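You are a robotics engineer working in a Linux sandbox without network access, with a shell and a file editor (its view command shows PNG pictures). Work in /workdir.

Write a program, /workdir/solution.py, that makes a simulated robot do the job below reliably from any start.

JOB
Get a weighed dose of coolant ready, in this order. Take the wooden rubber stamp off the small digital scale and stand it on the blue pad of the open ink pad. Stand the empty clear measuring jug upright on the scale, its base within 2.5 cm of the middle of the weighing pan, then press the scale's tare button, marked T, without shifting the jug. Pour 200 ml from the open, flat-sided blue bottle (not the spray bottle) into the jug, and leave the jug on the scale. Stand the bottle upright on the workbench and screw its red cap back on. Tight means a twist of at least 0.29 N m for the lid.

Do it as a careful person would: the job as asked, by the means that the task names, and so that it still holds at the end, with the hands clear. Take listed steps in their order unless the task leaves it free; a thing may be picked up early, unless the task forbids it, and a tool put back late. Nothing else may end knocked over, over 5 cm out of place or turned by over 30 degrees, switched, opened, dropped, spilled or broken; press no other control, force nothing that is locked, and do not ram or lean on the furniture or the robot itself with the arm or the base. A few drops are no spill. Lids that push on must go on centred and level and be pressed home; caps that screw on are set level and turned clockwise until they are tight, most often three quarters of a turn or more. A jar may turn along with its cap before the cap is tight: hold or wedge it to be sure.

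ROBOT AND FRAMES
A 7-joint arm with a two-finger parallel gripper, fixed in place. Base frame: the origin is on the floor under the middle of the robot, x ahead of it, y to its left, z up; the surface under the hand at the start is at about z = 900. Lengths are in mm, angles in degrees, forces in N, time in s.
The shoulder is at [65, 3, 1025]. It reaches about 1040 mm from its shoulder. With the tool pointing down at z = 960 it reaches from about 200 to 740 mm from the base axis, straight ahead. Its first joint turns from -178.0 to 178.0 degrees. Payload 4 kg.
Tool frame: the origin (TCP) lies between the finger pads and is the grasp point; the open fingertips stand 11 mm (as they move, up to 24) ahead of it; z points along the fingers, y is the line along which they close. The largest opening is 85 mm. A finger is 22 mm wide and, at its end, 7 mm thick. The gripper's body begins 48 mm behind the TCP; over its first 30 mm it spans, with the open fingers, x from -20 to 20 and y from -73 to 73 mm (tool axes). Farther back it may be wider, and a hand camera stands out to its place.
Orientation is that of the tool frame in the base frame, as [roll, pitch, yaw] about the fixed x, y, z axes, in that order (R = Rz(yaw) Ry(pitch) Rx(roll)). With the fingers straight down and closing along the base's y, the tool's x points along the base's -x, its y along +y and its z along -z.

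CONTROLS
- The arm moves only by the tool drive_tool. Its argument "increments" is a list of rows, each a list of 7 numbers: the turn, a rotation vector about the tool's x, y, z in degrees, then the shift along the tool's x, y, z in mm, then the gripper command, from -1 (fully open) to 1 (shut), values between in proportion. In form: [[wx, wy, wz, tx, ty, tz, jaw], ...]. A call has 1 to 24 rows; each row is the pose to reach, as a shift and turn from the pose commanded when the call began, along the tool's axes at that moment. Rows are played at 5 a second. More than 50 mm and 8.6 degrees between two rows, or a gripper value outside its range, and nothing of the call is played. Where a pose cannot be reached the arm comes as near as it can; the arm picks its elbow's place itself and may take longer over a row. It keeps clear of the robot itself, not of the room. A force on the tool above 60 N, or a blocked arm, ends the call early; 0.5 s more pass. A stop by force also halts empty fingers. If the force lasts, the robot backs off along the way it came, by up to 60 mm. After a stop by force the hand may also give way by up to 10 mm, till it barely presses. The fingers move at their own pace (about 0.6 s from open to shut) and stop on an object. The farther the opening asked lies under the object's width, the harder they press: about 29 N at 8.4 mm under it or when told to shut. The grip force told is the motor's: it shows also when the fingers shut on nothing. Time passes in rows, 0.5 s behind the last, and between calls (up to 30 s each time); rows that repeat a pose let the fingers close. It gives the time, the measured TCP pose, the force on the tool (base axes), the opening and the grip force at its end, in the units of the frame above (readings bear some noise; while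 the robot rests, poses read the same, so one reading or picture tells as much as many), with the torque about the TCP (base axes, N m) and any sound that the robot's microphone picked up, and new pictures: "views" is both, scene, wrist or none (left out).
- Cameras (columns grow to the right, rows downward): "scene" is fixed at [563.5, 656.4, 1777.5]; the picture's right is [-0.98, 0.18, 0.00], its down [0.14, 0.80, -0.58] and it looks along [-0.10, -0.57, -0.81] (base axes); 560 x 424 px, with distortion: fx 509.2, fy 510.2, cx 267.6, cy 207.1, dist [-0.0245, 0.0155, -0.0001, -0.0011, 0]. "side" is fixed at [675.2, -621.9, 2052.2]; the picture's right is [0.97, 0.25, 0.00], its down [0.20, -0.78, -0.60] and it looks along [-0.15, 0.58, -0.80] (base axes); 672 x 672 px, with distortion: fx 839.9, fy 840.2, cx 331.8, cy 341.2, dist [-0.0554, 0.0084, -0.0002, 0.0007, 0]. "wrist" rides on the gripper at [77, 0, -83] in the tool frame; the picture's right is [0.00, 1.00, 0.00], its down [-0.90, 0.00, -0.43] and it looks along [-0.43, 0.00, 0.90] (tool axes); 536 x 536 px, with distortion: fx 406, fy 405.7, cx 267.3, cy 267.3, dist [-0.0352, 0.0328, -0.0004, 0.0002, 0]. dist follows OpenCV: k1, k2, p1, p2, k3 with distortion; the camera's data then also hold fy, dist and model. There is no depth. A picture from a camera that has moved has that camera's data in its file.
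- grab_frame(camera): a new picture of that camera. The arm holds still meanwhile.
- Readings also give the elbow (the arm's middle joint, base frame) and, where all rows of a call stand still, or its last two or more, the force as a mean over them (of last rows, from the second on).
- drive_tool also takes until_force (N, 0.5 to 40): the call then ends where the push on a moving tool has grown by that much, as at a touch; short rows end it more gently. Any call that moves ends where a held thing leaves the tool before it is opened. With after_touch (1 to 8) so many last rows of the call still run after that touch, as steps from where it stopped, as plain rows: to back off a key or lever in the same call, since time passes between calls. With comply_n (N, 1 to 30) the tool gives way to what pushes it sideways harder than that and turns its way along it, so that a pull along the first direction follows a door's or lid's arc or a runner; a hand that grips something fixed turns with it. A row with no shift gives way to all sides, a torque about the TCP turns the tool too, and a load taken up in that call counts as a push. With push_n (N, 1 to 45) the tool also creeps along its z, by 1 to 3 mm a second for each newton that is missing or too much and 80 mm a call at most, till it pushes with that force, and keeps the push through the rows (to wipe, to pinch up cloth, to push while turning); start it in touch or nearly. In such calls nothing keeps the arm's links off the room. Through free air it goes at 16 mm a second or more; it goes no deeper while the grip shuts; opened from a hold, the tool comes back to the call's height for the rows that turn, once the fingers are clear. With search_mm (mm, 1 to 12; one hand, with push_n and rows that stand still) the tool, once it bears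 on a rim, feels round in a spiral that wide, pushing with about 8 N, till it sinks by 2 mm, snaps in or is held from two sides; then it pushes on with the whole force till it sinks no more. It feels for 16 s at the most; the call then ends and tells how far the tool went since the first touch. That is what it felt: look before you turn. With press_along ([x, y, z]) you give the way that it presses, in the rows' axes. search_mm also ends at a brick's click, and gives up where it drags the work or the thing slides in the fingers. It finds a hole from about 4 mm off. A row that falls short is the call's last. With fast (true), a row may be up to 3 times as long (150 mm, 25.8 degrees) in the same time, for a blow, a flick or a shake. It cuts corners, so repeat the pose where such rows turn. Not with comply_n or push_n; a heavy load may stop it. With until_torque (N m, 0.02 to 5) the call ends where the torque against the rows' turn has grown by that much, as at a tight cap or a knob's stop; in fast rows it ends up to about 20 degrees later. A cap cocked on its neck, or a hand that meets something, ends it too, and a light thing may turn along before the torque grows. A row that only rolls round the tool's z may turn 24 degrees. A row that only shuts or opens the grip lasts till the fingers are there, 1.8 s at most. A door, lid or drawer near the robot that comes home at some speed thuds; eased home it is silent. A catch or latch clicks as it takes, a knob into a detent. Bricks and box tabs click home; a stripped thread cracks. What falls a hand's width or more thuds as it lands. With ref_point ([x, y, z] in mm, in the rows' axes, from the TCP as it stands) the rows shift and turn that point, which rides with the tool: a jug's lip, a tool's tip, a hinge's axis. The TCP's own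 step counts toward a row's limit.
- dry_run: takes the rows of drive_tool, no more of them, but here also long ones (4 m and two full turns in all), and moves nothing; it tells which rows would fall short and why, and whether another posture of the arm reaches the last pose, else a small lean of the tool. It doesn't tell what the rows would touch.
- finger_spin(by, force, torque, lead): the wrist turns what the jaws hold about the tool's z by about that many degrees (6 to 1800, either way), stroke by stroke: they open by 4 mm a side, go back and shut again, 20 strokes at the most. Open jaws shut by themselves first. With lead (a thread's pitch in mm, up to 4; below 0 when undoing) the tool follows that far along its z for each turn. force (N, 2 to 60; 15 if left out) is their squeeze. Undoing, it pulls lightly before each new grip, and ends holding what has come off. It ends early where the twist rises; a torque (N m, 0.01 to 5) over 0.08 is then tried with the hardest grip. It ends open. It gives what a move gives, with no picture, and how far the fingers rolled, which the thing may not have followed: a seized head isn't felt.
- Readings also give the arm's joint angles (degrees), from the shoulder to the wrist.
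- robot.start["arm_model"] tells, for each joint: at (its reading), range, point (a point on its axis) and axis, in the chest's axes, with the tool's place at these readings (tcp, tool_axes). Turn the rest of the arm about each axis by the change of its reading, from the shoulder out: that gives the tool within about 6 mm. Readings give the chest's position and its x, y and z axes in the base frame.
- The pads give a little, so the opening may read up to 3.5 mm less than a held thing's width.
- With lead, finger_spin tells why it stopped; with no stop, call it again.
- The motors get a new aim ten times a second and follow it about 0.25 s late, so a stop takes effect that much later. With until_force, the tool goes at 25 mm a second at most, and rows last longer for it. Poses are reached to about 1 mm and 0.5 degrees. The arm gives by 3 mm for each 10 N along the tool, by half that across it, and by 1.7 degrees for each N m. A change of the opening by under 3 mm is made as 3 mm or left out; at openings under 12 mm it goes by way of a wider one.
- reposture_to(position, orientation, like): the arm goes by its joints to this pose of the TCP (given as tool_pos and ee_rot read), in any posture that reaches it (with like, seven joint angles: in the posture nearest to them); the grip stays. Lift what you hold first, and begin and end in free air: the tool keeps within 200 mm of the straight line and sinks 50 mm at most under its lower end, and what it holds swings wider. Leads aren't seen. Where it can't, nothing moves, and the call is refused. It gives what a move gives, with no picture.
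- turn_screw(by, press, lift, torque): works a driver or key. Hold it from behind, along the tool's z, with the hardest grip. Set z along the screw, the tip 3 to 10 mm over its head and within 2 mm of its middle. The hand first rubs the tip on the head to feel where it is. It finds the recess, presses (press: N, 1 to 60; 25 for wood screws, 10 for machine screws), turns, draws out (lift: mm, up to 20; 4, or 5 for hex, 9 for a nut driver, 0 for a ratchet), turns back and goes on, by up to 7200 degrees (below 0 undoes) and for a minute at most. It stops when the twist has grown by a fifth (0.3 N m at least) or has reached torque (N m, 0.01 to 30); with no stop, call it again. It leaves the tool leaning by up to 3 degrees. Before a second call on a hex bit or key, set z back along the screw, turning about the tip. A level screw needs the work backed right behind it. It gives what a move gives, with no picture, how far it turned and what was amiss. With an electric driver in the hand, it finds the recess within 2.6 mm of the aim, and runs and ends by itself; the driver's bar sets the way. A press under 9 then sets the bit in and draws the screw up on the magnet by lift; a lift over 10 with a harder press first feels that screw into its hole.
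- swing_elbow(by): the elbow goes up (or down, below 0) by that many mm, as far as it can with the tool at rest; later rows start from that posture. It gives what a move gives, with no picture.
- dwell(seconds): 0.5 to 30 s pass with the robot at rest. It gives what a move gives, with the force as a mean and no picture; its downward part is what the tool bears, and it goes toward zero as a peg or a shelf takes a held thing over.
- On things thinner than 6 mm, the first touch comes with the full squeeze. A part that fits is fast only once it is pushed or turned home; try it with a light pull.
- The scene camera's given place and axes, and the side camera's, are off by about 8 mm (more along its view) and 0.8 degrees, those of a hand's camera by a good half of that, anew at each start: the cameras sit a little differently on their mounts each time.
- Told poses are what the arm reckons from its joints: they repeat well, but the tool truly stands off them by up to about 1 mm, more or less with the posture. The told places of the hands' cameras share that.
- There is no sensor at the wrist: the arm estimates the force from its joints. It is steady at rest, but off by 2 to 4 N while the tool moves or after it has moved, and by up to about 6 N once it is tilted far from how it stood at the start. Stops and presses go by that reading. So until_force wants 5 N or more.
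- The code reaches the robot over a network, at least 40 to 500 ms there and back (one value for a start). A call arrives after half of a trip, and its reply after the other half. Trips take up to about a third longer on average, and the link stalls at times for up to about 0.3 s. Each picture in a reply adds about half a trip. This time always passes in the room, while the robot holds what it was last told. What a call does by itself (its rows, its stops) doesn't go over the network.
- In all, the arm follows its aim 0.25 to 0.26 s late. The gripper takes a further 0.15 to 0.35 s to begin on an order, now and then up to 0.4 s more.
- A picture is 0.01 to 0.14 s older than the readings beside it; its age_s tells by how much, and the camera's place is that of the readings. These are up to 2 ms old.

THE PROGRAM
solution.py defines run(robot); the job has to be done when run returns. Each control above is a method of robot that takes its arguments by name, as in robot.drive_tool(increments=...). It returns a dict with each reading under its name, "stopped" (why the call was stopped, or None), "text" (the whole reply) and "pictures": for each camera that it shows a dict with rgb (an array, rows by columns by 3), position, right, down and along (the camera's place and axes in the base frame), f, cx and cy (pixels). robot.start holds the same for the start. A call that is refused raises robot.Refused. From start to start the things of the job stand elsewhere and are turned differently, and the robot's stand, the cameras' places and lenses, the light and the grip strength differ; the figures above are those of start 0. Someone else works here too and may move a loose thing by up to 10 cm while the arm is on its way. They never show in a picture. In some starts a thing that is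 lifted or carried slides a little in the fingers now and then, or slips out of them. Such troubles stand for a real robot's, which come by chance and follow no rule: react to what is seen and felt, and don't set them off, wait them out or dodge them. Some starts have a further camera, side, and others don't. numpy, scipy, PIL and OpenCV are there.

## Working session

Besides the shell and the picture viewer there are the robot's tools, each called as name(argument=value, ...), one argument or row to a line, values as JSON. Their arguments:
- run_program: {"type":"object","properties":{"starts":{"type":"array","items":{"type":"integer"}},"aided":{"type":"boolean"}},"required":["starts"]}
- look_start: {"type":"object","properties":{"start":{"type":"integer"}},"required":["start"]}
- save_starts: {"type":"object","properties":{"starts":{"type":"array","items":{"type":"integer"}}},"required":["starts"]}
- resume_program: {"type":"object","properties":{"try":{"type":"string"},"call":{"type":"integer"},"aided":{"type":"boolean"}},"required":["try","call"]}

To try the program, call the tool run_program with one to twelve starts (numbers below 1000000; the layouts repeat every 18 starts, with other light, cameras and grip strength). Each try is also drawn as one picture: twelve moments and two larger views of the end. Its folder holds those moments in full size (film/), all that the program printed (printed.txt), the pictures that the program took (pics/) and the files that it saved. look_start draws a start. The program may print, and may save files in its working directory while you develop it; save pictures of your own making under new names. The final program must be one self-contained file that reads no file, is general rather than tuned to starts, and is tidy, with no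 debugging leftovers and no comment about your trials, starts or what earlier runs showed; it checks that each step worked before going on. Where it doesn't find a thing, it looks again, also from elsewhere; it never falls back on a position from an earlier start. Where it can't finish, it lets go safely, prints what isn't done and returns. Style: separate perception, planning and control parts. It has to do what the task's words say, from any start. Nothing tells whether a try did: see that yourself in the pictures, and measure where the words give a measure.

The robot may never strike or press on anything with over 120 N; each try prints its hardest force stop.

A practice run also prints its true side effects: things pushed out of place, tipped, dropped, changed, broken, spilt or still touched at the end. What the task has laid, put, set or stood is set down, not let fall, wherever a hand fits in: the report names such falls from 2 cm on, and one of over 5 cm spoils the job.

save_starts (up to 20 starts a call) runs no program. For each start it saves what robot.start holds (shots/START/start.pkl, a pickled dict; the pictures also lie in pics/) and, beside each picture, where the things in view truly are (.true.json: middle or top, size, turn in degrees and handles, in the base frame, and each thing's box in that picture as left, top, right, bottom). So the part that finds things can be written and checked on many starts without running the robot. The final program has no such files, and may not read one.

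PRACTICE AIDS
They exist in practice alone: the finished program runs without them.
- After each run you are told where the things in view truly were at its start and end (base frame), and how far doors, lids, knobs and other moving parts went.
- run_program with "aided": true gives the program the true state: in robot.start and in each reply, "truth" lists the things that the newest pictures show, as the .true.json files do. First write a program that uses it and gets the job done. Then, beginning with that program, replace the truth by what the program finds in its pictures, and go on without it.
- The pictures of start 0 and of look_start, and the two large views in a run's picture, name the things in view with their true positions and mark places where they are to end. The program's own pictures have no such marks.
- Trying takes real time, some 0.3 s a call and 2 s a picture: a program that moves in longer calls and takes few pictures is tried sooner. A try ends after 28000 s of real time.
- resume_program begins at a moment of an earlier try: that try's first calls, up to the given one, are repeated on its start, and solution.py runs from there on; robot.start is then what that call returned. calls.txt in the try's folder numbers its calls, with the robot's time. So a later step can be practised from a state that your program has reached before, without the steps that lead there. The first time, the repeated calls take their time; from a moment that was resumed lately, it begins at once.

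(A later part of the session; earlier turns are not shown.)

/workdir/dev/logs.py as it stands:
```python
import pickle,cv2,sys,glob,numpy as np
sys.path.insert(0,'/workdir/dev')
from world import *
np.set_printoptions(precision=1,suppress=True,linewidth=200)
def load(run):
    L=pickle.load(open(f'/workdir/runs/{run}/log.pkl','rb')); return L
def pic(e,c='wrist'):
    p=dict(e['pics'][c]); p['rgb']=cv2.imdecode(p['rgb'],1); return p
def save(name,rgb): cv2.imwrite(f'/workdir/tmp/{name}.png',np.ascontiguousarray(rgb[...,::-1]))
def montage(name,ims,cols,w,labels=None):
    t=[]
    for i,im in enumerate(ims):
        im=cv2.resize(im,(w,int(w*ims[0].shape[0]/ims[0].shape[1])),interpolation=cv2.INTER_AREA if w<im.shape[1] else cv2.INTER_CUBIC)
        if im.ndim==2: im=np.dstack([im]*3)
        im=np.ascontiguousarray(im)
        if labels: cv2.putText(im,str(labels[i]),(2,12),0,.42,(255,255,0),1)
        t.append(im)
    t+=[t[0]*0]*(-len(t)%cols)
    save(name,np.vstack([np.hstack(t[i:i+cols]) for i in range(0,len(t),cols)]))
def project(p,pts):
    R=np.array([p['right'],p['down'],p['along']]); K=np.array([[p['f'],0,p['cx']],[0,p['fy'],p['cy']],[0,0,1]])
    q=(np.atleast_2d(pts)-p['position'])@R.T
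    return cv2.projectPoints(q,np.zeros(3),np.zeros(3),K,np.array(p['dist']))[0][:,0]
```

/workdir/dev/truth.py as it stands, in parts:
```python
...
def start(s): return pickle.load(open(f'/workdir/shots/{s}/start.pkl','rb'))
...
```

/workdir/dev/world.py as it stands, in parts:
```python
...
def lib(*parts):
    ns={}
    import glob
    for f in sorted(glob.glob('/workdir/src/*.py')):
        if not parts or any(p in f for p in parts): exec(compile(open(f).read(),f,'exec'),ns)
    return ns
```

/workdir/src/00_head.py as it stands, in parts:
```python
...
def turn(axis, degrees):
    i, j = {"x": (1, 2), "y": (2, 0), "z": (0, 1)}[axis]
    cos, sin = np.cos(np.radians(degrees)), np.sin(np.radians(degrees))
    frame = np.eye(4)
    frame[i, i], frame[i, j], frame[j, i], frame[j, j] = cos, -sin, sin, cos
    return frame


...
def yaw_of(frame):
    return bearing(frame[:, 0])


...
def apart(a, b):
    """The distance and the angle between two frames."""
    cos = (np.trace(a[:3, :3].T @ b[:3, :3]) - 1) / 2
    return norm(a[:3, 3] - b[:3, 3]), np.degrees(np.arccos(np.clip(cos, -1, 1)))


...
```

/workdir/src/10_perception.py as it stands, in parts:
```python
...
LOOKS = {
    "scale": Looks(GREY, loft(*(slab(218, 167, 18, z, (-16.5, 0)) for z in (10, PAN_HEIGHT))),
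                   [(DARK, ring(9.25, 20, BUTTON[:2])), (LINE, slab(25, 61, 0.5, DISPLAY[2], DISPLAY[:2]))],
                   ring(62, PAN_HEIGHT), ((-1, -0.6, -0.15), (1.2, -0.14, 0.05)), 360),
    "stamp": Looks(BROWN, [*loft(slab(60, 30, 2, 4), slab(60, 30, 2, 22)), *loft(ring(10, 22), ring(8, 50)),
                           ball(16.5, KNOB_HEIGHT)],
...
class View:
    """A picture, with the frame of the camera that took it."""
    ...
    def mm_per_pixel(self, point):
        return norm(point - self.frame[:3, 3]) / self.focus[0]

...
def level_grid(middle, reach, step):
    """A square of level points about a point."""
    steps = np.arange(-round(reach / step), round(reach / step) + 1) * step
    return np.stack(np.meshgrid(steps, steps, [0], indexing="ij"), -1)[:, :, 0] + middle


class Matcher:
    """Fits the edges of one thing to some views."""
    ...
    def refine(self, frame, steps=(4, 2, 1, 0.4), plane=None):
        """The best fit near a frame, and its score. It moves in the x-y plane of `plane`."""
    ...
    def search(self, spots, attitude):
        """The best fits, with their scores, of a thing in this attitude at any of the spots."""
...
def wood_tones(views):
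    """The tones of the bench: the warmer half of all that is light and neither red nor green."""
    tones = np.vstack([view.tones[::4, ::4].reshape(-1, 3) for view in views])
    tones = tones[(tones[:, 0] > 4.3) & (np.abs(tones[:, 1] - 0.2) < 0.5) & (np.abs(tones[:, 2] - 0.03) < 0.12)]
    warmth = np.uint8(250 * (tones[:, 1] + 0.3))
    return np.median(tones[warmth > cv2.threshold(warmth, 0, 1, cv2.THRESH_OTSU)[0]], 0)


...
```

View /workdir/tmp/m.png

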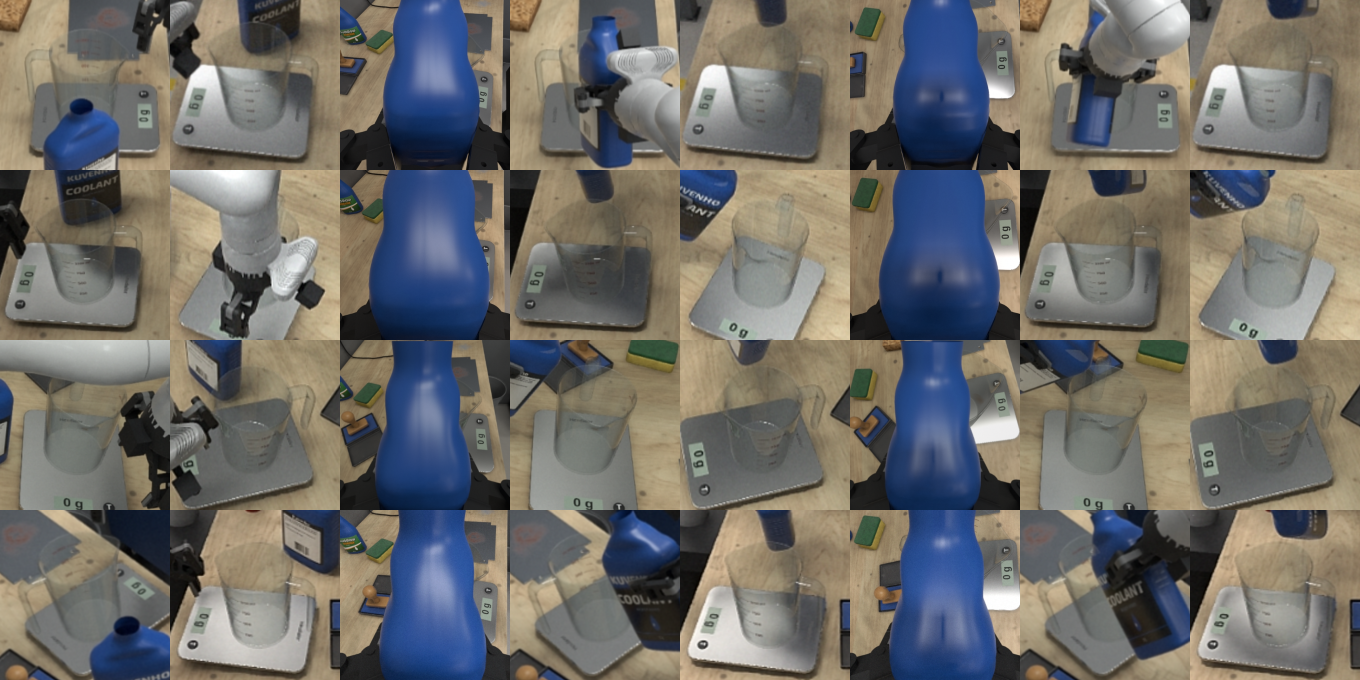

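```bash
cd /workdir && cat > tmp/t20.py <<'E'
import sys,time,re,os; sys.path.insert(0,'/workdir/dev')
from logs import *
for r in sys.argv[1:] or sorted(os.listdir('runs')):
    if not os.path.exists(f'runs/{r}/log.pkl') or r[:3] in('015','016','017','018') or r<'011': continue
    L=load(r); prev={}
    for i,e in enumerate(L):
        if not e['pics']: continue
        for n,t in e['T'].items():
            if 'centre' not in t or 'button' in n: continue
            c=np.array(t['centre']); tp=np.array(e['rep']['tool_pos'])
            if n in prev:
                j,c0,tp0=prev[n]
                if 12<np.linalg.norm(c-c0)<115 and not any(x['rep']['finger_force']>5 and x['rep']['finger_gap']>2 and np.linalg.norm(x['rep']['tool_pos']-c0)<120 for x in L[j:i+1]):
                    print(r,n,'moved',c-c0,'yaw',L[j]['T'][n].get('yaw'),t.get('yaw'),'calls',j,i,'t',L[j]['rep']['clock'],e['rep']['clock'],'dist',[round(np.linalg.norm(x['rep']['tool_pos']-c0)) for x in L[j:i+1]][:12],e['where'][-50:])
            prev[n]=(i,c,tp)
E
python tmp/t20.py; cat > tmp/t21.py <<'E'
import sys,time,re; sys.path.insert(0,'/workdir/dev')
from logs import *
ns=lib(); globals().update({k:v for k,v in ns.items() if k not in('load',)})
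for n in (3,4,5,6,7,14,16,17):
    L=load(f'014_start{n}'); i=[i for i,e in enumerate(L) if 'scene' in e['pics'] and 'pour' in e['where']][1]
    for j in (i-1,i):
        c=[*L[j]['pics']][0]; v=View(pic(L[j],c)); v.tones-=wood_tones([v]); P=L[j]['places']
        S,s=Matcher(LOOKS['scale'],[v]).refine(P['scale'],(12,6,3,1.5)); J=S@inv(P['scale'])@P['jug']; m=Matcher(LOOKS['jug'],[v])
        fits=m.search(level_grid(P['jug'][:3,3],110,8).reshape(-1,3),turn('z',yaw_of(P['jug'])))
        print(n,c,'scale',(S-P['scale'])[:2,3],round(apart(S,P['scale'])[1]),round(s,2),'jug',[(round(apart(f,J)[0]),round(float(x),2)) for f,x in fits[:4]],(fits[0][0]-P['jug'])[:2,3])
E
python tmp/t21.py
```

```text
012_start2 measuring jug moved [  1. -79.   0.] yaw -45.0 -44.0 calls 63 65 t 103.4 104.9 dist [181, 121, 121] ev_run/move_jug/transfer/take/come_up/confirm/look
012_start4 washer moved [ 10. -61.   0.] yaw 140.0 135.0 calls 70 72 t 118.5 120.9 dist [367, 492, 492] dev_run/move_jug/transfer/look
012_start4 measuring jug moved [-41. -41.   0.] yaw 45.0 46.0 calls 80 85 t 132.8 139.9 dist [159, 159, 175, 179, 171, 171] dev_run/tare/come_up/confirm/look
012_start4 measuring jug moved [ 3. 24.  0.] yaw 46.0 44.0 calls 85 87 t 139.9 141.5 dist [126, 96, 96] dev_run/tare/come_up/confirm/look
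014_start14 measuring jug moved [-36.  12.   0.] yaw 11.0 11.0 calls 56 61 t 102.2 110.7 dist [161, 160, 178, 176, 164, 164] dev_run/tare/come_up/confirm/look
014_start4 washer moved [ 10. -61.   0.] yaw 140.0 135.0 calls 45 48 t 91.8 97.6 dist [363, 489, 764, 764] dev_run/move_jug/transfer/confirm/look
3 side scale [0. 0.] 1 0.67 jug [(67, 0.26), (104, 0.25), (49, 0.25), (88, 0.23)] [36.4 56. ]
3 scene scale [-3.   7.5] 1 0.71 jug [(2, 0.5), (2, 0.5), (2, 0.5), (2, 0.47)] [-1.6  6. ]
4 side scale [ -4.5 -21. ] 1 0.64 jug [(5, 0.77), (5, 0.72), (67, 0.3), (95, 0.29)] [ -8.6 -23.4]
4 scene scale [24.  6.] 0 0.59 jug [(5, 0.68), (5, 0.68), (52, 0.39), (52, 0.39)] [20.6  2. ]
5 side scale [-3.  -1.5] 0 0.63 jug [(1, 0.66), (1, 0.66), (1, 0.66), (1, 0.61)] [-4.  -2.4]
5 scene scale [-4.5 -7.5] 0 0.62 jug [(3, 0.57), (3, 0.56), (95, 0.39), (97, 0.38)] [-6.4 -5.4]
6 side scale [-4.5  6. ] 0 0.6 jug [(1, 0.52), (1, 0.52), (1, 0.52), (107, 0.32)] [-5.   6.6]
6 scene scale [-3. -3.] 1 0.73 jug [(3, 0.56), (3, 0.56), (107, 0.23), (115, 0.22)] [-6.  -1.6]
7 side scale [ 3.  16.5] 1 0.56 jug [(68, 0.28), (50, 0.26), (88, 0.24), (88, 0.24)] [61.4 51. ]
7 scene scale [-4.5 -6. ] 0 0.61 jug [(2, 0.54), (2, 0.54), (73, 0.3), (73, 0.29)] [-2.6 -5.6]
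14 side scale [0. 6.] 22 0.37 jug [(12, 0.34), (12, 0.34), (80, 0.31), (61, 0.3)] [-5.  -6.6]
14 scene scale [ 9.  -4.5] 1 0.57 jug [(4, 0.6), (4, 0.6), (3, 0.6), (4, 0.59)] [ 7.  -7.4]
16 side scale [13.5  4.5] 0 0.72 jug [(1, 0.59), (2, 0.58), (1, 0.57), (72, 0.31)] [13.   3.4]
16 scene scale [12. 12.] 1 0.54 jug [(103, 0.32), (93, 0.31), (94, 0.25), (109, 0.25)] [-81.4  54.6]
17 side scale [ 3. -3.] 1 0.48 jug [(106, 0.31), (107, 0.27), (107, 0.27), (101, 0.27)] [-82. -67.]
17 scene scale [9.  1.5] 0 0.66 jug [(1, 0.7), (119, 0.27), (119, 0.27), (117, 0.25)] [9.  2.6]
```

```bash
cd /workdir && grep -A9 '^55 ' runs/014_start14/trace.txt | cut -c1-220; grep -A9 '^79 ' runs/012_start4/trace.txt | cut -c1-220; grep -A3 '^62 ' runs/012_start2/trace.txt | cut -c1-220; python - <<'E'
import sys; sys.path.insert(0,'dev')
from logs import *
for r,i in (('014_start14',56),('012_start4',80),('012_start2',63)):
    L=load(r); print(L[i]['T']['measuring jug'],L[i]['T']['bench scale pan']['top'],L[i]['rep']['ee_rot'],L[i]['T'].get('washer'))
E
```

```text
55 dev_run/move_jug/transfer/withdraw/move/drive 102.2 drive_ p[347.3, -405.6, 1135.1] F[-0.5, 1.0, 0.9] Mz-0.15 gap 42.1/0.1 q[-60, 18, 1, 70, -9, 82, 61] 
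56 dev_run/move_jug/transfer/confirm/look       picture wrist
## confirm {'jug': 3.5} 
57 dev_run/tare/come_up/grip/hold_still 104.3 drive_ p[347.6, -405.4, 1134.3] F[-0.5, 1.0, 0.8] Mz-0.15 gap 0.0/15.4 q[-60, 18, 1, 70, -9, 82, 61] 
58 dev_run/tare/come_up/travel/follow/repose 106.3 repost p[319.1, -448.3, 1155.6] F[0.6, 0.9, 1.3] Mz0.04 gap 0.0/16.1 q[-64, 22, 1, 61, -8, 88, 38]  miss 1
59 dev_run/tare/come_up/travel/follow/repose 108.7 repost p[278.1, -497.1, 1128.8] F[-0.7, 1.2, 2.7] Mz-0.05 gap 0.0/15.6 q[-69, 28, 2, 54, -8, 92, 6]  miss 2
60 dev_run/tare/come_up/travel/follow/repose 110.7 repost p[247.0, -533.2, 1053.7] F[-1.9, 2.6, 1.0] Mz0.0 gap 0.0/15.2 q[-73, 38, 2, 51, -8, 93, -17]  miss 2
61 dev_run/tare/come_up/confirm/look       picture wrist
## confirm {'scale': 1.4, 'jug': 41.3} {'jug'}
62 dev_run/locate/visit/grip/hold_still 112.8 drive_ p[247.1, -533.0, 1053.9] F[-1.8, 2.5, 0.8] Mz-0.01 gap 84.9/0.1 q[-73, 38, 2, 51, -8, 93, -17] 
79 dev_run/move_jug/transfer/back_out/move/drive 132.8 drive_ p[590.6, 16.2, 1127.0] F[1.3, 0.8, 0.0] Mz0.01 gap 42.0/0.1 q[-13, 16, -7, 77, -15, 69, 56] 
80 dev_run/move_jug/transfer/confirm/look       picture wrist
81 dev_run/tare/come_up/grip/hold_still 134.9 drive_ p[590.6, 16.2, 1127.0] F[1.5, 0.8, 0.0] Mz0.02 gap 0.0/21.0 q[-13, 17, -7, 77, -15, 69, 56] 
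82 dev_run/tare/come_up/travel/repose 136.5 repost p[607.1, -41.0, 1145.7] F[1.9, 0.7, -0.6] Mz-0.06 gap 0.0/20.9 q[-14, 22, -3, 65, -13, 80, 44]  miss 2
83 dev_run/tare/come_up/travel/repose 138.3 repost p[615.6, -104.5, 1119.4] F[1.1, 1.4, -0.3] Mz-0.05 gap 0.0/20.7 q[-18, 29, 0, 56, -12, 87, 27]  miss 2
84 dev_run/tare/come_up/travel/repose 139.9 repost p[617.7, -143.3, 1052.2] F[1.0, 0.5, 1.0] Mz-0.01 gap 0.0/20.7 q[-20, 38, 1, 51, -13, 91, 14]  miss 1
85 dev_run/tare/come_up/confirm/look       picture wrist
86 dev_run/tare/come_up/move/drive 141.5 drive_ p[620.3, -129.4, 988.5] F[0.3, -0.1, 0.9] Mz0.19 gap 0.0/21.3 q[-19, 39, 1, 62, -13, 80, 15] 
87 dev_run/tare/come_up/confirm/look       picture wrist
88 dev_run/tare/feel/drive 147.0 drive_ p[624.6, -121.5, 943.6] F[0.2, -1.1, 2.5] Mz0.05 gap 0.0/21.4 q[-18, 41, 1, 67, -13, 72, 15] ['heard: click', "stopped in row 22: the force on the tool changed by as much as was as
62 dev_run/move_jug/transfer/take/come_up/travel/repose 103.4 repost p[593.0, -310.1, 1124.5] F[1.2, -1.7, 0.3] Mz0.08 gap 41.4/0.0 q[-38, 20, 1, 78, -21, 53, 31]  miss 1
63 dev_run/move_jug/transfer/take/come_up/confirm/look       picture wrist
64 dev_run/move_jug/transfer/take/come_up/move/drive 104.9 drive_ p[630.2, -316.8, 1071.4] F[1.0, -2.7, 1.2] Mz0.24 gap 41.4/0.0 q[-36, 26, 0, 79, -22, 46, 31] 
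65 dev_run/move_jug/transfer/take/come_up/confirm/look       picture wrist
{'name': 'measuring jug', 'centre': [382.0, -466.0, 990.0], 'size': [173.0, 120.0, 145.0], 'yaw': 11.0, 'tilt': 0, 'foot_top_z': [918.0, 1063.0], 'handles': [[461.0, -451.0, 998.0]]} [364.0, -470.0, 918.0] [175.8, -12.2, 0.9] None
{'name': 'measuring jug', 'centre': [670.0, 7.0, 990.0], 'size': [173.0, 120.0, 145.0], 'yaw': 45.0, 'tilt': 0, 'foot_top_z': [918.0, 1063.0], 'handles': [[727.0, 64.0, 998.0]]} [660.0, -4.0, 918.0] [175.6, -23.9, 46.7] {'name': 'washer', 'centre': [494.0, 728.0, 1108.0], 'size': [24.0, 24.0, 3.0], 'yaw': 135.0, 'tilt': 0, 'foot_top_z': [1106.0, 1109.0]}
{'name': 'measuring jug', 'centre': [684.0, -275.0, 972.0], 'size': [173.0, 120.0, 145.0], 'yaw': -45.0, 'tilt': 0, 'foot_top_z': [900.0, 1045.0], 'handles': [[740.0, -331.0, 980.0]]} [208.0, -378.0, 918.0] [-175.1, -34.8, -17.7] None
```

```bash
cd /workdir && cat > tmp/t22.py <<'E'
import sys,time,re; sys.path.insert(0,'/workdir/dev')
from logs import *; import truth as TR
ns=lib(); globals().update({k:v for k,v in ns.items() if k not in('load',)})
ims=[];lab=[]
lo,hi=np.array(eval(sys.argv[1])),np.array(eval(sys.argv[2]))
for n in range(18):
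    for c in('side','scene'):
        p=TR.start(n)['pictures'][c]; v=View(p); u=v.project(np.array([-20,182,1520.])); h=int(220/v.mm_per_pixel(np.array([-20,182,1520.])))
        if (u<40).any() or u[0]>p['rgb'].shape[1]-40 or u[1]>p['rgb'].shape[0]-40: continue
        im=p['rgb'].copy(); C=np.array(list(itertools.product(*zip(lo,hi))),float); q=v.project(C).round().astype(int)
        for a in range(8):
            for b in (1,2,4):
                if not a&b: cv2.line(im,tuple(q[a]),tuple(q[a|b]),(255,255,0),1)
        ims.append(cv2.getRectSubPix(im,(2*h,2*h),tuple(u))); lab.append(f'{n}{c}')
montage('m',ims[:12],6,200,lab)
E
python tmp/t22.py "(-115,110,1410)" "(105,255,1620)"
```

```text
(no output)
```

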